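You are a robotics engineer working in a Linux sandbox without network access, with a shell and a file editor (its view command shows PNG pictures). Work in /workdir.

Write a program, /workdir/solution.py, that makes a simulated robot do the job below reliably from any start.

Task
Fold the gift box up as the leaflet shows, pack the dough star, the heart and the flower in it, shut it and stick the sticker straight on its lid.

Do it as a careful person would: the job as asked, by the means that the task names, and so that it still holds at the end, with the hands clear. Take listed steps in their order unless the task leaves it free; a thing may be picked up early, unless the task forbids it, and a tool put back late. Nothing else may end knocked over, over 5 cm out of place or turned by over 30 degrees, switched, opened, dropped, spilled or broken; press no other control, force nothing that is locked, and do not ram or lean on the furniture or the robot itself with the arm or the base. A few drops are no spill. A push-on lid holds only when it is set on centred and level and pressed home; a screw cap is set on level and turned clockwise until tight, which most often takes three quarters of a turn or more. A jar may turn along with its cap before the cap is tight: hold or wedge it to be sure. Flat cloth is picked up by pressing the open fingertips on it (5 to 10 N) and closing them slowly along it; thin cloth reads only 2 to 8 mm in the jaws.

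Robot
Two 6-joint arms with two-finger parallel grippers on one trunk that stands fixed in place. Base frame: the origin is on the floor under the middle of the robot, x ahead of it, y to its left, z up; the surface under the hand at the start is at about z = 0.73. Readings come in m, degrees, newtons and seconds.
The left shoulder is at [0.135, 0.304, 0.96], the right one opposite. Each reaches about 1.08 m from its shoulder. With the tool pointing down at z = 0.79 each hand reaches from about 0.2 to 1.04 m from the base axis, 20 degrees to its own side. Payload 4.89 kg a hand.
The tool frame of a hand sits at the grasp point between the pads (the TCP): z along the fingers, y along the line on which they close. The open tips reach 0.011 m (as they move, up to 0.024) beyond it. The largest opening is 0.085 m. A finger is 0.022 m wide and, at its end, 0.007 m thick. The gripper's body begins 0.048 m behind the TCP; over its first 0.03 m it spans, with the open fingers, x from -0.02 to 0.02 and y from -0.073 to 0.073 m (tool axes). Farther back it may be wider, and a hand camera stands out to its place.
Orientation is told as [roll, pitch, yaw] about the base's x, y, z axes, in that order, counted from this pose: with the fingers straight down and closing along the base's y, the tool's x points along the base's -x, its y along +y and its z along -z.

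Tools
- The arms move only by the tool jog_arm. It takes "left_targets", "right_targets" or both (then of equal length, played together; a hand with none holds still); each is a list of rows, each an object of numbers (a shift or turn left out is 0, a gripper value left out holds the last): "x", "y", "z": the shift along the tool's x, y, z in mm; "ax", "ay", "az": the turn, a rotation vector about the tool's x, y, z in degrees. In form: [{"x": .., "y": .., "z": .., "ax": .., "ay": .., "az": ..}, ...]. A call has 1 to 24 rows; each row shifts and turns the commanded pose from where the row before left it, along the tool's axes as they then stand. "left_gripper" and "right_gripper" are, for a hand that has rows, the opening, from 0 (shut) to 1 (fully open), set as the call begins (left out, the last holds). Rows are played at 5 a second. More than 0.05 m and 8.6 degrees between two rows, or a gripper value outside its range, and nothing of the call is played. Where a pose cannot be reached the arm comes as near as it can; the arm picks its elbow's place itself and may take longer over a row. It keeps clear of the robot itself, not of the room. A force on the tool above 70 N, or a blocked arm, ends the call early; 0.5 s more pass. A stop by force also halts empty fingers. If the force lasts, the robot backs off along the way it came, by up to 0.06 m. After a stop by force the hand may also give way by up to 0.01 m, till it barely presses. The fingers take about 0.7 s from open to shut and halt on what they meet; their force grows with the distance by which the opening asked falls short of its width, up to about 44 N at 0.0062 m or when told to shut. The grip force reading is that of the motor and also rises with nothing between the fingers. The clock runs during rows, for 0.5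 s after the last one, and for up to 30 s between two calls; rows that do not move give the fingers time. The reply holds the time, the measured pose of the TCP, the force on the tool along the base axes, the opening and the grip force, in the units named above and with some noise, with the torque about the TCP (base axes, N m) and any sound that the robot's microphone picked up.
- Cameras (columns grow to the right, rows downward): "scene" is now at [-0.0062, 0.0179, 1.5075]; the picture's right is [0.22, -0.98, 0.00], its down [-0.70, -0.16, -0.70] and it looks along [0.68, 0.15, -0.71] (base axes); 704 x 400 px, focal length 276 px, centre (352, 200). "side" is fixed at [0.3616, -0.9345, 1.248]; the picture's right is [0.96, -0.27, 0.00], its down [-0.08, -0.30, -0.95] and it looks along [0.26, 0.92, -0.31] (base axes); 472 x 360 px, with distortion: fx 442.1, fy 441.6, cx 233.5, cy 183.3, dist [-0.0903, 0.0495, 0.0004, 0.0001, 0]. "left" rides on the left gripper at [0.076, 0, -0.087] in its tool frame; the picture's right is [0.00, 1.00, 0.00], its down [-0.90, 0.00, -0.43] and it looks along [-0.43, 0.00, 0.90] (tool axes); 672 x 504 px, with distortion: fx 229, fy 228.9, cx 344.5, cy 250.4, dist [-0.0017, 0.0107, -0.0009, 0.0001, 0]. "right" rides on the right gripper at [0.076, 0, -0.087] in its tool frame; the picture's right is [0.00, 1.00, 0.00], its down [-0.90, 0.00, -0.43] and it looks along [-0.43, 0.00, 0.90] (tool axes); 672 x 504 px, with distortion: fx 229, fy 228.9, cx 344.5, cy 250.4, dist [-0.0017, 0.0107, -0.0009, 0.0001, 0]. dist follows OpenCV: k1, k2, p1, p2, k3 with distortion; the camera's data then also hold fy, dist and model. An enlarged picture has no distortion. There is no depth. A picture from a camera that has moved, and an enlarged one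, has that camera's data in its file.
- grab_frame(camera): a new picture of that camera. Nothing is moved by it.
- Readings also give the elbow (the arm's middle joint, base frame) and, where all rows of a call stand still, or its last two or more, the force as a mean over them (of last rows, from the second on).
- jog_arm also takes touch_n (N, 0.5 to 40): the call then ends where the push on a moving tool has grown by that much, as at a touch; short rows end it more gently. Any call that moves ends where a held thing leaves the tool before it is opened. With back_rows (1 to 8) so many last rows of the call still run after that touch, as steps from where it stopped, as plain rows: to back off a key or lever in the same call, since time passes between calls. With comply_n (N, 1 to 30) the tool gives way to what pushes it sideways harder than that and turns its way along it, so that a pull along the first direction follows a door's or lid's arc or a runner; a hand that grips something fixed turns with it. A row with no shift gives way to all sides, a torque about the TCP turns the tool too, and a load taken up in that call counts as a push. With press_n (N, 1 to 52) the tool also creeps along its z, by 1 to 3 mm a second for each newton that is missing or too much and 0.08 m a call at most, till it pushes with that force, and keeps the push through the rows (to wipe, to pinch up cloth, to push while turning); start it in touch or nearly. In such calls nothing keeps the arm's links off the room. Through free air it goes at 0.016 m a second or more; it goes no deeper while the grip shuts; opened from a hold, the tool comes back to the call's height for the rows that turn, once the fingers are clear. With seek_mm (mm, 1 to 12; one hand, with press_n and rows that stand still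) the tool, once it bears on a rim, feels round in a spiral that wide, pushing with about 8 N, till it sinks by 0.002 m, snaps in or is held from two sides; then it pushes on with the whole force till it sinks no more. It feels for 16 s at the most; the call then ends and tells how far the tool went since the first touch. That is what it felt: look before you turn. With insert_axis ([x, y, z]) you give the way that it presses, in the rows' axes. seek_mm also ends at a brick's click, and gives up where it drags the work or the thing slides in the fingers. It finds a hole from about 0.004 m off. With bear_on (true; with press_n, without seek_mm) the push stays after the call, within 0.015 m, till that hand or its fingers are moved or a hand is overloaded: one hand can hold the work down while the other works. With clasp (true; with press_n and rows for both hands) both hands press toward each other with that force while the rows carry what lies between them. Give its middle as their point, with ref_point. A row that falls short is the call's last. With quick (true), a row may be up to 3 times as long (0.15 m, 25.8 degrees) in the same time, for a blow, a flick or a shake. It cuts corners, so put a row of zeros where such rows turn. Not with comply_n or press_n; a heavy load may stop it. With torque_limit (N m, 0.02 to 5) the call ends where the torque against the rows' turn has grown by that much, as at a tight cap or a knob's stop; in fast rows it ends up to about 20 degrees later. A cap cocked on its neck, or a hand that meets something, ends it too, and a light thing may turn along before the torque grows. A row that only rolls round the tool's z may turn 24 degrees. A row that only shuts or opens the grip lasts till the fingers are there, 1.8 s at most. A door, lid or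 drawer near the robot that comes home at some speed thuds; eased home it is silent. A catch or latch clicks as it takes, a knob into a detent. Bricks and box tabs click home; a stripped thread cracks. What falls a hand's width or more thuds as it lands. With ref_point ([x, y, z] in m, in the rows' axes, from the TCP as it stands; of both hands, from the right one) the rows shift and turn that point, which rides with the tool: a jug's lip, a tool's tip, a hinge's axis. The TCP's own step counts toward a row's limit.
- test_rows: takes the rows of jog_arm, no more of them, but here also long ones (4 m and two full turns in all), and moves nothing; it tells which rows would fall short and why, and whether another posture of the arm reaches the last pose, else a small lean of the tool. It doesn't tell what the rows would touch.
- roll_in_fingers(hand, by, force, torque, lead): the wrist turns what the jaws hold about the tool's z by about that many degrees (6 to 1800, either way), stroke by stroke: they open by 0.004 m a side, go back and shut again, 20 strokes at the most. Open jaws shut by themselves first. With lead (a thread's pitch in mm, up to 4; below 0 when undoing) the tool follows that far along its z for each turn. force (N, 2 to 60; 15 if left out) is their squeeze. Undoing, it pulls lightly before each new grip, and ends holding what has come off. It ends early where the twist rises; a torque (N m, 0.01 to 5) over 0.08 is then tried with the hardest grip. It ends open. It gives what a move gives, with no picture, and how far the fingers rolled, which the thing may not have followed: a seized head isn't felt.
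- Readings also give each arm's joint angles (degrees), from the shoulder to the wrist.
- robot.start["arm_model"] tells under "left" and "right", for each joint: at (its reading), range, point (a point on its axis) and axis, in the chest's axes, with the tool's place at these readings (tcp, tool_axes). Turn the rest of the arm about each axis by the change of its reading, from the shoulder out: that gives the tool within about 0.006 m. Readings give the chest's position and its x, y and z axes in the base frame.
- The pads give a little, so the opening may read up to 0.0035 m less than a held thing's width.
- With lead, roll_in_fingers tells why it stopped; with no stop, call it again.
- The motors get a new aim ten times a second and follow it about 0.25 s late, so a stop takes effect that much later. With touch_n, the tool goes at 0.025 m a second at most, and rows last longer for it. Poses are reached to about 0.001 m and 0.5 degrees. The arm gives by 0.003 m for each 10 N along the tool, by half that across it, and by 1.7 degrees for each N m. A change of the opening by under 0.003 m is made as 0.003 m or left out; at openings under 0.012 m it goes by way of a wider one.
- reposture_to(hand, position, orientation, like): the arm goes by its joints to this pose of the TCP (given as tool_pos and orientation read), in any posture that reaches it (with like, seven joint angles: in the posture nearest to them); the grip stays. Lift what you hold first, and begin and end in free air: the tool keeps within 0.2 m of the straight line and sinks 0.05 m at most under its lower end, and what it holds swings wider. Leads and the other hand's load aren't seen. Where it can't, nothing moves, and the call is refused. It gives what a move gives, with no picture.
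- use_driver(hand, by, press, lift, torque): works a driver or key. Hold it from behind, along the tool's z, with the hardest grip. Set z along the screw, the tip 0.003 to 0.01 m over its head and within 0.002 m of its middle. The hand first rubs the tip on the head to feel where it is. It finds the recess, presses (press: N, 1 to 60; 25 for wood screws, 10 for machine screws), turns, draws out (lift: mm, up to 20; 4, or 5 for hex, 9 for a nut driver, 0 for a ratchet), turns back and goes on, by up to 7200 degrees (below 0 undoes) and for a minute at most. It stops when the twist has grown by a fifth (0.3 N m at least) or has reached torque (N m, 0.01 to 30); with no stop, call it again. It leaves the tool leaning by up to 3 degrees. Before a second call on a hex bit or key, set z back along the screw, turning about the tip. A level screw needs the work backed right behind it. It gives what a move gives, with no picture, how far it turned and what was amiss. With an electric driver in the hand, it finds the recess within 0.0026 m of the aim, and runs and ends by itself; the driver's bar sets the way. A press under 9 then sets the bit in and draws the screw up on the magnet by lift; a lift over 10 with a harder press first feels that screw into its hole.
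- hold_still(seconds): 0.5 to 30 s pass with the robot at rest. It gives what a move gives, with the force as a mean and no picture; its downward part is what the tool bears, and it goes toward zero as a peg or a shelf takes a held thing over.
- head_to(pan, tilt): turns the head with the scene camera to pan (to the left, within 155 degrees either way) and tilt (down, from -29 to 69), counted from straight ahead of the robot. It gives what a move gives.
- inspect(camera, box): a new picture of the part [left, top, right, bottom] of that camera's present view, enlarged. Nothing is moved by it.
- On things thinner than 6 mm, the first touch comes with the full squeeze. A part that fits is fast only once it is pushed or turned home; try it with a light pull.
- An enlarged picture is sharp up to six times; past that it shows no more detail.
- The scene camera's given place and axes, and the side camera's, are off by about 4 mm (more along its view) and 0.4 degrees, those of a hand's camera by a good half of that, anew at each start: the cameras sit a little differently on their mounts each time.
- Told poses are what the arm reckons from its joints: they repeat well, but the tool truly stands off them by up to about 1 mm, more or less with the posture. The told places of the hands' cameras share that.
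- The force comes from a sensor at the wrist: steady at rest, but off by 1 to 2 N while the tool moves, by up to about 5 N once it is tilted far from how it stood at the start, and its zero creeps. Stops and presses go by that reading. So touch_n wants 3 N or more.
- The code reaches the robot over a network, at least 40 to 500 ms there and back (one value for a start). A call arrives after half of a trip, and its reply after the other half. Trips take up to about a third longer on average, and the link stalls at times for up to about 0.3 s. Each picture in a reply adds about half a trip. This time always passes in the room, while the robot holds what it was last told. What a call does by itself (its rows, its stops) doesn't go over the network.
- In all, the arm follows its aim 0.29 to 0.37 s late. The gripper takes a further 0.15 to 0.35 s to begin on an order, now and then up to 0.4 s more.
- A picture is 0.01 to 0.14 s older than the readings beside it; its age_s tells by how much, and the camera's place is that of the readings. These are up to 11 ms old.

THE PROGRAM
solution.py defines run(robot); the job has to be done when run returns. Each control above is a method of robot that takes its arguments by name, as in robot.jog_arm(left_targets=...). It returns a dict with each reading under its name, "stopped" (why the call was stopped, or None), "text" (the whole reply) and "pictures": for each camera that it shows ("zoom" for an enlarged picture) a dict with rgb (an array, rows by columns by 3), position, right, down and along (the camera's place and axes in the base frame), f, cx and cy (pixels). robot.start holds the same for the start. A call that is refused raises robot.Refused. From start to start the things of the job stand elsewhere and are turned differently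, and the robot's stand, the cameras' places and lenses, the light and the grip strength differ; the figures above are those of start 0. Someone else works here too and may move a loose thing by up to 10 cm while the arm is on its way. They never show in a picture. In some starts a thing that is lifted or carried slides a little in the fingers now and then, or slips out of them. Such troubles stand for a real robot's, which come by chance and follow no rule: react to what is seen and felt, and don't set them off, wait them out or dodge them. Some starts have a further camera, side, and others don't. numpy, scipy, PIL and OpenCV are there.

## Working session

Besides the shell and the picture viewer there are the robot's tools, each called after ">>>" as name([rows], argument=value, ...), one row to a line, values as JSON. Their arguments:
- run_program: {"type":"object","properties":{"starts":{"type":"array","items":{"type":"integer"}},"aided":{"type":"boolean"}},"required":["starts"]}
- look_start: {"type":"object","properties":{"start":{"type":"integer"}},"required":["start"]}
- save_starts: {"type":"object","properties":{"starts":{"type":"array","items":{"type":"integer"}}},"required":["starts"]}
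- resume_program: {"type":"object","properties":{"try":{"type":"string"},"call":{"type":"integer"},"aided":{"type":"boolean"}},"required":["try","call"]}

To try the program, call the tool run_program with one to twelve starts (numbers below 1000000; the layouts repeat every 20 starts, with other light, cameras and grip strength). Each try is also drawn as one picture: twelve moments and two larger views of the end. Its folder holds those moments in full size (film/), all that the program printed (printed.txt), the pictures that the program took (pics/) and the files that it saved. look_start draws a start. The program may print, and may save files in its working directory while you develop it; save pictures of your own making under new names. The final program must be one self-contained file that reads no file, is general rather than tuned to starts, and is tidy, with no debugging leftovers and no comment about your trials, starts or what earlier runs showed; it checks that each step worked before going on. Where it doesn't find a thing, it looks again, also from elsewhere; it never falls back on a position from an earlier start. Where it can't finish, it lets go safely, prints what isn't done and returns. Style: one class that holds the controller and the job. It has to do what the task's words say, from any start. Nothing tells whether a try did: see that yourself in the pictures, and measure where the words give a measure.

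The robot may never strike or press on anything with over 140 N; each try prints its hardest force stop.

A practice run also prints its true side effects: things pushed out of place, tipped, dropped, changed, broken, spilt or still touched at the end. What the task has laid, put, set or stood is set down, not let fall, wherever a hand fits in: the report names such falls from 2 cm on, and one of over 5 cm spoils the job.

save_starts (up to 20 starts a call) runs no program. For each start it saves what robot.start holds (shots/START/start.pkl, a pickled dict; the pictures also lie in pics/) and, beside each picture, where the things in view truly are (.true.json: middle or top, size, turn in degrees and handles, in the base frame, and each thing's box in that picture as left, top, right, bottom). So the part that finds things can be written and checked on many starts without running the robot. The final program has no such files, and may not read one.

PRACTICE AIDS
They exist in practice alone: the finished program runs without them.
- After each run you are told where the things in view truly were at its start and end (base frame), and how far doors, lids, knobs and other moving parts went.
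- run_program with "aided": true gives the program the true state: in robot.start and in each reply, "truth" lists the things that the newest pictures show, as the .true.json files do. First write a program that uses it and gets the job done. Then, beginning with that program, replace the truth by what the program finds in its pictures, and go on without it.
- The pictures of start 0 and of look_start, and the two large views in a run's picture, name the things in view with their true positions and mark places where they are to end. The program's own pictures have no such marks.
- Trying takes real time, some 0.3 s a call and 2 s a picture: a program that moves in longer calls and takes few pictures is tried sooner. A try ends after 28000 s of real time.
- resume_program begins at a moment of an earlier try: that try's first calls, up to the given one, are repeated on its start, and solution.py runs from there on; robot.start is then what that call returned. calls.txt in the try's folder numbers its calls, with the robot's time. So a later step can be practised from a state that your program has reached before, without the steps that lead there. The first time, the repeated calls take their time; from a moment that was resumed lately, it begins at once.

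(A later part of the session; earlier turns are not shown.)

>>> run_program(starts=[0,1,2,3], aided=true)

```text
start 0: the program ran to its end; ended at 154 s after 74 calls; force stops 0; side effects: none; picture: runs/051_start0/film.png
truly, at the start (base frame, m): gift box middle [0.629, 0.135, 0.731], turned -76.0 degrees; dough star middle [0.602, 0.493, 0.739], turned 108.0 degrees; gift box inside top [0.633, 0.136, 0.733], turned -76.0 degrees; heart middle [0.852, 0.459, 0.739], turned 79.0 degrees; flower middle [0.61, 0.393, 0.739], turned -91.0 degrees; sticker middle [0.746, -0.132, 0.805], turned -103.0 degrees; gift box right front ear middle [0.575, 0.009, 0.731], turned to -0.0 degrees (shut 90.0, open 0.0); leg piece middle [0.629, 0.599, 0.735], turned 25.0 degrees; dough bead middle [0.63, 0.7, 0.748], turned 90.0 degrees; gift box right outer wall middle [0.657, 0.023, 0.731], turned to -0.0 degrees (shut 90.0, open 0.0); gift box front wall middle [0.548, 0.115, 0.731], turned to 0.0 degrees (shut 90.0, open 0.0); gift box right wall top middle [0.665, -0.007, 0.731], turned to 0.0 degrees (shut 90.0, open 0.0); dough bead middle [0.71, 0.585, 0.748], turned 90.0 degrees; gift box right inner wall middle [0.672, -0.037, 0.731], turned to 0.0 degrees (shut 90.0, open 0.0); gift box right back ear middle [0.736, 0.049, 0.731], turned to 0.0 degrees (shut 90.0, open 0.0); dough bead middle [0.62, 0.79, 0.748], turned 90.0 degrees
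truly, at the end (base frame, m): gift box middle [0.59, 0.102, 0.732], turned -90.0 degrees; dough star middle [0.602, 0.493, 0.739], turned 108.0 degrees; gift box inside top [0.594, 0.102, 0.733], turned -90.0 degrees; heart middle [0.852, 0.459, 0.739], turned 79.0 degrees; flower middle [0.61, 0.393, 0.739], turned -91.0 degrees; sticker middle [0.746, -0.132, 0.805], turned -103.0 degrees; leg piece middle [0.629, 0.599, 0.735], turned 25.0 degrees; dough bead middle [0.63, 0.7, 0.748], turned 90.0 degrees; yellow two-by-three brick middle [0.629, -0.447, 0.742], turned 90.0 degrees; dough bead middle [0.71, 0.585, 0.748], turned 90.0 degrees; black round brick middle [0.618, -0.389, 0.742], turned 90.0 degrees; dough bead middle [0.62, 0.79, 0.748], turned 90.0 degrees; white two-by-two brick middle [0.693, -0.441, 0.742], turned 90.0 degrees; black round brick middle [0.617, -0.337, 0.742], turned -92.0 degrees; green base plate middle [0.747, -0.63, 0.735], turned 90.0 degrees; yellow two-by-four brick middle [0.693, -0.365, 0.742], turned -92.0 degrees
truly, parts that move: gift box right front ear turns from 90 (shut) to 0 (open) degrees: -0 at the start, -0 to -0 on the way, 0 at the end; gift box right outer wall turns from 90 (shut) to 0 (open) degrees: -0 at the start, -0 to 1 on the way, -0 at the end; gift box front wall turns from 90 (shut) to 0 (open) degrees: 0 at the start, 0 to 5.6 on the way, 1.3 at the end; gift box right wall top turns from 90 (shut) to 0 (open) degrees: 0 at the start, -0.1 to 0 on the way, -0.1 at the end; gift box right inner wall turns from 90 (shut) to 0 (open) degrees: 0 at the start, 0 to 0.2 on the way, 0.1 at the end; gift box right back ear turns from 90 (shut) to 0 (open) degrees: 0 at the start, 0 to 0.2 on the way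, 0.2 at the end; gift box left inner wall turns from 90 (shut) to 0 (open) degrees: 0 at the start, 0 to 0.3 on the way, 0.1 at the end; gift box left wall top turns from 90 (shut) to 0 (open) degrees: 0 at the start, -0.3 to 0 on the way, -0.1 at the end

start 1: the program ran to its end; ended at 640 s after 289 calls; force stops 0; side effects: none; picture: runs/051_start1/film.png
truly, at the start (base frame, m): gift box middle [0.571, -0.043, 0.731], turned -105.0 degrees; dough star middle [0.54, 0.266, 0.739], turned -55.0 degrees; gift box inside top [0.575, -0.044, 0.733], turned -105.0 degrees; heart middle [0.85, 0.325, 0.739], turned -35.0 degrees; flower middle [0.636, 0.213, 0.739], turned -166.0 degrees; sticker middle [0.703, -0.315, 0.805], turned -117.0 degrees; sticker feeder middle [0.757, -0.342, 0.767], turned -117.0 degrees; dough bead middle [0.66, 0.435, 0.748], turned 90.0 degrees; gift box right lid wing middle [0.708, -0.181, 0.731], turned to 0.0 degrees (shut 90.0, open 0.0); leg piece middle [0.579, 0.449, 0.735], turned 25.0 degrees; gift box right back ear middle [0.622, -0.171, 0.731], turned to 0.0 degrees (shut 90.0, open 0.0); tail knob middle [0.76, 0.435, 0.747], turned -90.0 degrees; gift box lid middle [0.732, -0.087, 0.731], turned to -0.0 degrees (shut 90.0, open 0.0); gift box right inner wall middle [0.525, -0.214, 0.731], turned to 0.0 degrees (shut 90.0, open 0.0); dough bead middle [0.58, 0.55, 0.748], turned 90.0 degrees; gift box right wall top middle [0.533, -0.185, 0.731], turned to 0.0 degrees (shut 90.0, open 0.0)
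truly, at the end (base frame, m): gift box middle [0.521, -0.062, 0.731], turned -95.0 degrees; dough star middle [0.547, -0.02, 0.742], turned -93.0 degrees; gift box inside top [0.525, -0.063, 0.733], turned -95.0 degrees; heart middle [0.497, -0.057, 0.742], turned -95.0 degrees; flower middle [0.541, -0.086, 0.742], turned 174.0 degrees; sticker middle [0.519, -0.082, 0.786], turned -96.0 degrees; gift box left wall top middle [0.527, 0.022, 0.787], turned to 79.1 degrees (shut 90.0, open 0.0); gift box right wall top middle [0.514, -0.147, 0.787], turned to 82.1 degrees (shut 90.0, open 0.0); gift box left front ear middle [0.496, 0.025, 0.758], turned to 89.5 degrees (shut 90.0, open 0.0); gift box left outer wall middle [0.528, 0.026, 0.759], turned to 89.6 degrees (shut 90.0, open 0.0); gift box right front ear middle [0.482, -0.145, 0.758], turned to 89.5 degrees (shut 90.0, open 0.0); gift box right outer wall middle [0.513, -0.151, 0.759], turned to 89.5 degrees (shut 90.0, open 0.0); gift box left inner wall middle [0.527, 0.019, 0.761], turned to 100.1 degrees (shut 90.0, open 0.0); gift box left lid wing middle [0.527, 0.015, 0.764], turned to 88.9 degrees (shut 90.0, open 0.0); gift box right inner wall middle [0.514, -0.144, 0.76], turned to 97.1 degrees (shut 90.0, open 0.0); gift box right lid wing middle [0.515, -0.14, 0.764], turned to 88.9 degrees (shut 90.0, open 0.0)
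truly, parts that move: gift box right lid wing turns from 90 (shut) to 0 (open) degrees: 0 at the start, -0.3 to 156.2 on the way, 88.9 at the end; gift box right back ear turns from 90 (shut) to 0 (open) degrees: 0 at the start, -27.1 to 156.8 on the way, 89.5 at the end; gift box lid turns from 90 (shut) to 0 (open) degrees: -0 at the start, -3.7 to 91.5 on the way, 91.5 at the end; gift box right inner wall turns from 90 (shut) to 0 (open) degrees: 0 at the start, 0 to 106.2 on the way, 97.1 at the end; gift box right wall top turns from 90 (shut) to 0 (open) degrees: 0 at the start, -0.2 to 99.1 on the way, 82.1 at the end; gift box left inner wall turns from 90 (shut) to 0 (open) degrees: 0 at the start, 0 to 110.8 on the way, 100.1 at the end; gift box left wall top turns from 90 (shut) to 0 (open) degrees: 0 at the start, -0.2 to 85.3 on the way, 79.1 at the end; gift box right outer wall turns from 90 (shut) to 0 (open) degrees: -0 at the start, -0.2 to 90.5 on the way, 89.5 at the end

start 2: the program ran to its end; ended at 761 s after 366 calls; force stops 0; side effects: none; picture: runs/051_start2/film.png
truly, at the start (base frame, m): gift box middle [0.819, 0.128, 0.731], turned 118.0 degrees; dough star middle [0.622, 0.478, 0.739], turned -169.0 degrees; gift box inside top [0.816, 0.126, 0.733], turned 118.0 degrees; heart middle [0.855, 0.464, 0.739], turned 146.0 degrees; flower middle [0.675, 0.385, 0.739], turned -168.0 degrees; sticker middle [0.822, -0.215, 0.805], turned -61.0 degrees; gift box tuck flap middle [0.603, 0.012, 0.731], turned to -0.0 degrees (shut 90.0, open 0.0); gift box left lid wing middle [0.718, -0.037, 0.731], turned to 0.0 degrees (shut 90.0, open 0.0); gift box lid middle [0.673, 0.049, 0.731], turned to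 -0.0 degrees (shut 90.0, open 0.0); leg piece middle [0.679, 0.599, 0.735], turned 25.0 degrees; gift box right lid wing middle [0.626, 0.134, 0.731], turned to 0.0 degrees (shut 90.0, open 0.0); gift box back wall middle [0.745, 0.088, 0.731], turned to -0.0 degrees (shut 90.0, open 0.0); dough bead middle [0.76, 0.585, 0.748], turned 90.0 degrees; gift box left back ear middle [0.798, -0.007, 0.731], turned to 0.0 degrees (shut 90.0, open 0.0); dough bead middle [0.68, 0.7, 0.748], turned 90.0 degrees; black round brick middle [0.667, -0.337, 0.742], turned -92.0 degrees
truly, at the end (base frame, m): gift box middle [0.643, 0.102, 0.731], turned -87.0 degrees; dough star middle [0.666, 0.149, 0.742], turned 131.0 degrees; gift box inside top [0.647, 0.103, 0.733], turned -87.0 degrees; heart middle [0.628, 0.108, 0.742], turned 93.0 degrees; flower middle [0.669, 0.086, 0.742], turned -176.0 degrees; sticker middle [0.822, -0.215, 0.805], turned -61.0 degrees; gift box left lid wing middle [0.678, 0.183, 0.843], turned to 86.4 degrees (shut 90.0, open 0.0); gift box left wall top middle [0.639, 0.188, 0.787], turned to 81.0 degrees (shut 90.0, open 0.0); gift box left outer wall middle [0.639, 0.191, 0.759], turned to 89.6 degrees (shut 90.0, open 0.0); gift box left front ear middle [0.607, 0.186, 0.758], turned to 89.5 degrees (shut 90.0, open 0.0); gift box left inner wall middle [0.639, 0.184, 0.761], turned to 98.2 degrees (shut 90.0, open 0.0); gift box left back ear middle [0.671, 0.189, 0.758], turned to 89.5 degrees (shut 90.0, open 0.0); gift box tuck flap middle [0.683, 0.104, 0.908], turned to 63.1 degrees (shut 90.0, open 0.0); gift box lid middle [0.702, 0.105, 0.841], turned to -1.3 degrees (shut 90.0, open 0.0); gift box front wall middle [0.587,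 0.1, 0.759], turned to 90.1 degrees (shut 90.0, open 0.0); leg piece middle [0.679, 0.599, 0.735], turned 25.0 degrees
truly, parts that move: gift box tuck flap turns from 90 (shut) to 0 (open) degrees: -0 at the start, -0 to 122.7 on the way, 63.1 at the end; gift box left lid wing turns from 90 (shut) to 0 (open) degrees: 0 at the start, 0 to 156.6 on the way, 86.4 at the end; gift box lid turns from 90 (shut) to 0 (open) degrees: -0 at the start, -3.4 to 9 on the way, -1.3 at the end; gift box right lid wing turns from 90 (shut) to 0 (open) degrees: 0 at the start, 0 to 158.1 on the way, 87.2 at the end; gift box back wall turns from 90 (shut) to 0 (open) degrees: -0 at the start, -0 to 147.9 on the way, 89.3 at the end; gift box left back ear turns from 90 (shut) to 0 (open) degrees: 0 at the start, -27.8 to 161.8 on the way, 89.5 at the end; gift box front wall turns from 90 (shut) to 0 (open) degrees: 0 at the start, 0 to 137.2 on the way, 90.1 at the end; gift box right front ear turns from 90 (shut) to 0 (open) degrees: -0 at the start, -5.1 to 164 on the way, 89.5 at the end

start 3: the program ran to its end; ended at 297 s after 102 calls; force stops 0; side effects: none; picture: runs/051_start3/film.png
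truly, at the start (base frame, m): gift box middle [0.649, 0.024, 0.731], turned -80.0 degrees; dough star middle [0.665, 0.351, 0.739], turned -47.0 degrees; gift box inside top [0.653, 0.024, 0.733], turned -80.0 degrees; heart middle [0.76, 0.276, 0.739], turned -90.0 degrees; flower middle [0.918, 0.359, 0.739], turned -170.0 degrees; sticker middle [0.847, -0.273, 0.805], turned -109.0 degrees; gift box right front ear middle [0.585, -0.098, 0.731], turned to -0.0 degrees (shut 90.0, open 0.0); gift box front wall middle [0.566, 0.01, 0.731], turned to 0.0 degrees (shut 90.0, open 0.0); gift box right outer wall middle [0.668, -0.091, 0.731], turned to -0.0 degrees (shut 90.0, open 0.0); gift box right wall top middle [0.673, -0.121, 0.731], turned to 0.0 degrees (shut 90.0, open 0.0); gift box right inner wall middle [0.678, -0.151, 0.731], turned to 0.0 degrees (shut 90.0, open 0.0); leg piece middle [0.629, 0.499, 0.735], turned 25.0 degrees; gift box right back ear middle [0.748, -0.071, 0.731], turned to 0.0 degrees (shut 90.0, open 0.0); dough bead middle [0.71, 0.485, 0.748], turned 90.0 degrees; gift box left front ear middle [0.549, 0.118, 0.731], turned to -0.0 degrees (shut 90.0, open 0.0); gift box back wall middle [0.732, 0.038, 0.731], turned to -0.0 degrees (shut 90.0, open 0.0)
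truly, at the end (base frame, m): gift box middle [0.607, 0.026, 0.732], turned -95.0 degrees; dough star middle [0.665, 0.351, 0.739], turned -47.0 degrees; gift box inside top [0.611, 0.025, 0.733], turned -95.0 degrees; heart middle [0.76, 0.276, 0.739], turned -90.0 degrees; flower middle [0.918, 0.359, 0.739], turned -170.0 degrees; sticker middle [0.847, -0.273, 0.805], turned -109.0 degrees; gift box left lid wing middle [0.653, 0.119, 0.841], turned to 0.2 degrees (shut 90.0, open 0.0); gift box right lid wing middle [0.637, -0.074, 0.841], turned to 0.2 degrees (shut 90.0, open 0.0); gift box right inner wall middle [0.593, -0.151, 0.732], turned to 0.1 degrees (shut 90.0, open 0.0); gift box left inner wall middle [0.621, 0.202, 0.732], turned to 0.2 degrees (shut 90.0, open 0.0); gift box right wall top middle [0.595, -0.121, 0.732], turned to 1.3 degrees (shut 90.0, open 0.0); gift box right front ear middle [0.532, -0.078, 0.756], turned to -0.6 degrees (shut 90.0, open 0.0); gift box left front ear middle [0.55, 0.14, 0.756], turned to -0.6 degrees (shut 90.0, open 0.0); gift box left wall top middle [0.619, 0.172, 0.732], turned to -0.1 degrees (shut 90.0, open 0.0); gift box right outer wall middle [0.597, -0.09, 0.732], turned to -0.0 degrees (shut 90.0, open 0.0); gift box left outer wall middle [0.616, 0.141, 0.732], turned to 0.0 degrees (shut 90.0, open 0.0)
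truly, parts that move: gift box right front ear turns from 90 (shut) to 0 (open) degrees: -0 at the start, -9.6 to -0 on the way, -0.6 at the end; gift box front wall turns from 90 (shut) to 0 (open) degrees: 0 at the start, 0 to 139.3 on the way, 69.6 at the end; gift box right outer wall turns from 90 (shut) to 0 (open) degrees: -0 at the start, -0.2 to 2.4 on the way, -0 at the end; gift box right wall top turns from 90 (shut) to 0 (open) degrees: 0 at the start, -0.2 to 4 on the way, 1.3 at the end; gift box right inner wall turns from 90 (shut) to 0 (open) degrees: 0 at the start, 0 to 0.2 on the way, 0.1 at the end; gift box right back ear turns from 90 (shut) to 0 (open) degrees: 0 at the start, -69.7 to 0.2 on the way, -39.5 at the end; gift box left front ear turns from 90 (shut) to 0 (open) degrees: -0 at the start, -9.6 to -0 on the way, -0.6 at the end; gift box back wall turns from 90 (shut) to 0 (open) degrees: -0 at the start, -0 to 159.6 on the way, 97.8 at the end
```

```bash
cd /workdir; my/l 0 | grep -v '| $' | cut -c1-200 | tail -40; echo; my/l 2 | grep -v '| $' | cut -c1-200 | tail -50
```

```text
== 051_start0
[0] bring the blank to the table's edge #0 t=0 
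[1] calibrate the head camera #18 t=40 err(-7.9,12.5,-0.2)
[2] start the back crease #27 t=59 err(-0.2,1.4,0.1)
  look q0.78 mv(0.2,2.9,0.4) err(-0.3,3.4,-0.3) rock 21/nan back -1/20 back -1/20 | back=20
[3] fold the front wall #34 t=78 err(-0.3,3.4,-0.3)
Letting go to look again: the box is not to be seen.
FAILED the box is not to be seen
end #74 t=153 err(-46.6,79.0,-132.0)

Letting go to look again: the star does not lie flat in the box.
  left star q0.61 (-8.0,21.3,3.0)y-0 true star(-8.1,22.1,12.0)y-127t0
  left star q0.83 (-42.8,25.0,3.0)y-16 true star(-44.0,24.0,12.0)y-142t0
[15] pack the heart #259 t=594 err(1.7,-1.4,0.1)
  scene heart q0.68 (531.2,132.2,0.0)y172 true heart(-349.1,228.6,9.0)y-127t0
  scene heart q0.92 (-346.4,227.3,0.0)y-130 true heart(-349.1,228.6,9.0)y-127t0
  grip (180, np.float64(10.0), array([ -6, -23]))
  left heart q0.89 (-342.2,227.1,0.0)y-126 true heart(-349.1,228.4,9.0)y-127t0
  left heart q0.89 (-341.1,226.3,0.0)y-126 true heart(-349.1,228.4,9.0)y-127t0
  force 2.0 o48.8
  force 2.6 o48.8
  left star q0.82 (-42.1,24.9,3.0)y-16 true star(-44.0,23.8,12.0)y-142t0
  left heart q0.89 (-2.0,-19.3,3.0)y-180 true heart(-4.9,-14.2,12.0)y-180t0
[16] pack the flower #283 t=630 err(1.7,-1.5,0.1)
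  scene flower q0.92 (-280.1,45.0,0.0)y10 true flower(-279.3,44.7,9.0)y-81t0
  grip (0, np.float64(24.0), array([19, 22]))
  left flower q0.88 (-276.4,43.6,0.0)y10 true flower(-279.2,44.7,9.0)y-81t0
  left flower q0.87 (-276.1,43.0,0.0)y6 true flower(-279.2,44.7,9.0)y-81t0
  force 1.3 o46.4
  force 1.8 o46.4
  left star q0.81 (-42.2,24.2,3.0)y-16 true star(-43.9,23.7,12.0)y-142t0
  left heart q0.88 (-1.3,-21.3,3.0)y178 true heart(-4.8,-16.3,12.0)y-180t0
  left flower q0.57 (24.0,20.9,3.0)y-4 true flower(19.2,23.6,12.0)y-89t0
  scene flower q0.93 (18.7,27.2,0.0)y0 true flower(19.2,23.6,12.0)y-89t0
Letting go to look again: the flower does not lie flat in the box.
  left star q0.79 (-41.4,24.7,3.0)y-18 true star(-43.9,23.7,12.0)y-142t0
  left heart q0.87 (-1.3,-21.3,3.0)y-180 true heart(-4.9,-16.3,12.0)y-180t0
  left flower q0.56 (23.3,21.0,3.0)y-4 true flower(19.1,23.5,12.0)y-89t0
  scene flower q0.93 (18.7,27.2,0.0)y-0 true flower(19.1,23.5,12.0)y-89t0
Letting go to look again: the flower does not lie flat in the box.
  left star q0.80 (-42.2,24.2,3.0)y-18 true star(-44.0,23.7,12.0)y-142t0
  left heart q0.88 (-1.3,-21.3,3.0)y-180 true heart(-4.9,-16.3,12.0)y-180t0
  left flower q0.56 (23.2,21.4,3.0)y-2 true flower(19.1,23.6,12.0)y-89t0
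  scene flower q0.93 (18.7,27.2,0.0)y0 true flower(19.1,23.6,12.0)y-89t0
Letting go to look again: the flower does not lie flat in the box.
  left star q0.79 (-42.1,24.9,3.0)y-16 true star(-44.0,23.8,12.0)y-142t0
  left heart q0.87 (-1.3,-20.6,3.0)y-180 true heart(-4.9,-16.2,12.0)y-180t0
  left flower q0.55 (24.0,20.9,3.0)y-4 true flower(19.1,23.7,12.0)y-89t0
  scene flower q0.93 (18.7,27.2,0.0)y0 true flower(19.1,23.7,12.0)y-89t0
Letting go to look again: the flower does not lie flat in the box.
  left star q0.80 (-42.2,24.2,3.0)y-16 true star(-43.9,23.8,12.0)y-142t0
  left heart q0.88 (-1.3,-21.3,3.0)y-180 true heart(-4.8,-16.2,12.0)y-180t0
  left flower q0.54 (24.0,20.9,3.0)y-4 true flower(19.2,23.6,12.0)y-89t0
  scene flower q0.93 (18.7,27.2,0.0)y-0 true flower(19.2,23.6,12.0)y-89t0
Letting go to look again: the flower does not lie flat in the box.
  left star q0.80 (-42.2,24.2,3.0)y-16 true star(-43.9,23.7,12.0)y-142t0
  left heart q0.88 (-1.3,-21.3,3.0)y-180 true heart(-4.9,-16.3,12.0)y-180t0
  left flower q0.56 (23.4,20.8,3.0)y-4 true flower(19.1,23.5,12.0)y-89t0
FAILED 6 attempts did not do it
end #366 t=761 err(1.9,-1.6,0.1)
```

```bash
cd /workdir; wc -l my/p*.py my/dev.py; cat my/l
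```

```text
  168 my/p1.py
  129 my/p2.py
  222 my/p3.py
   97 my/p3b.py
  123 my/p4.py
  230 my/p5.py
  156 my/p6.py
  136 my/p7.py
   55 my/p8.py
   84 my/dev.py
 1400 total
#!/bin/bash
# l [n]: logs of the last n runs ; l -r 41: that run
if [ "$1" = -r ]; then cat /workdir/runs/$(printf %03d $2)_*/log.txt; exit; fi
for d in $(ls -d /workdir/runs/$(ls /workdir/runs | tail -1 | cut -c1-3)_*$1); do echo "== $(basename $d)"; cat $d/log.txt; done
```

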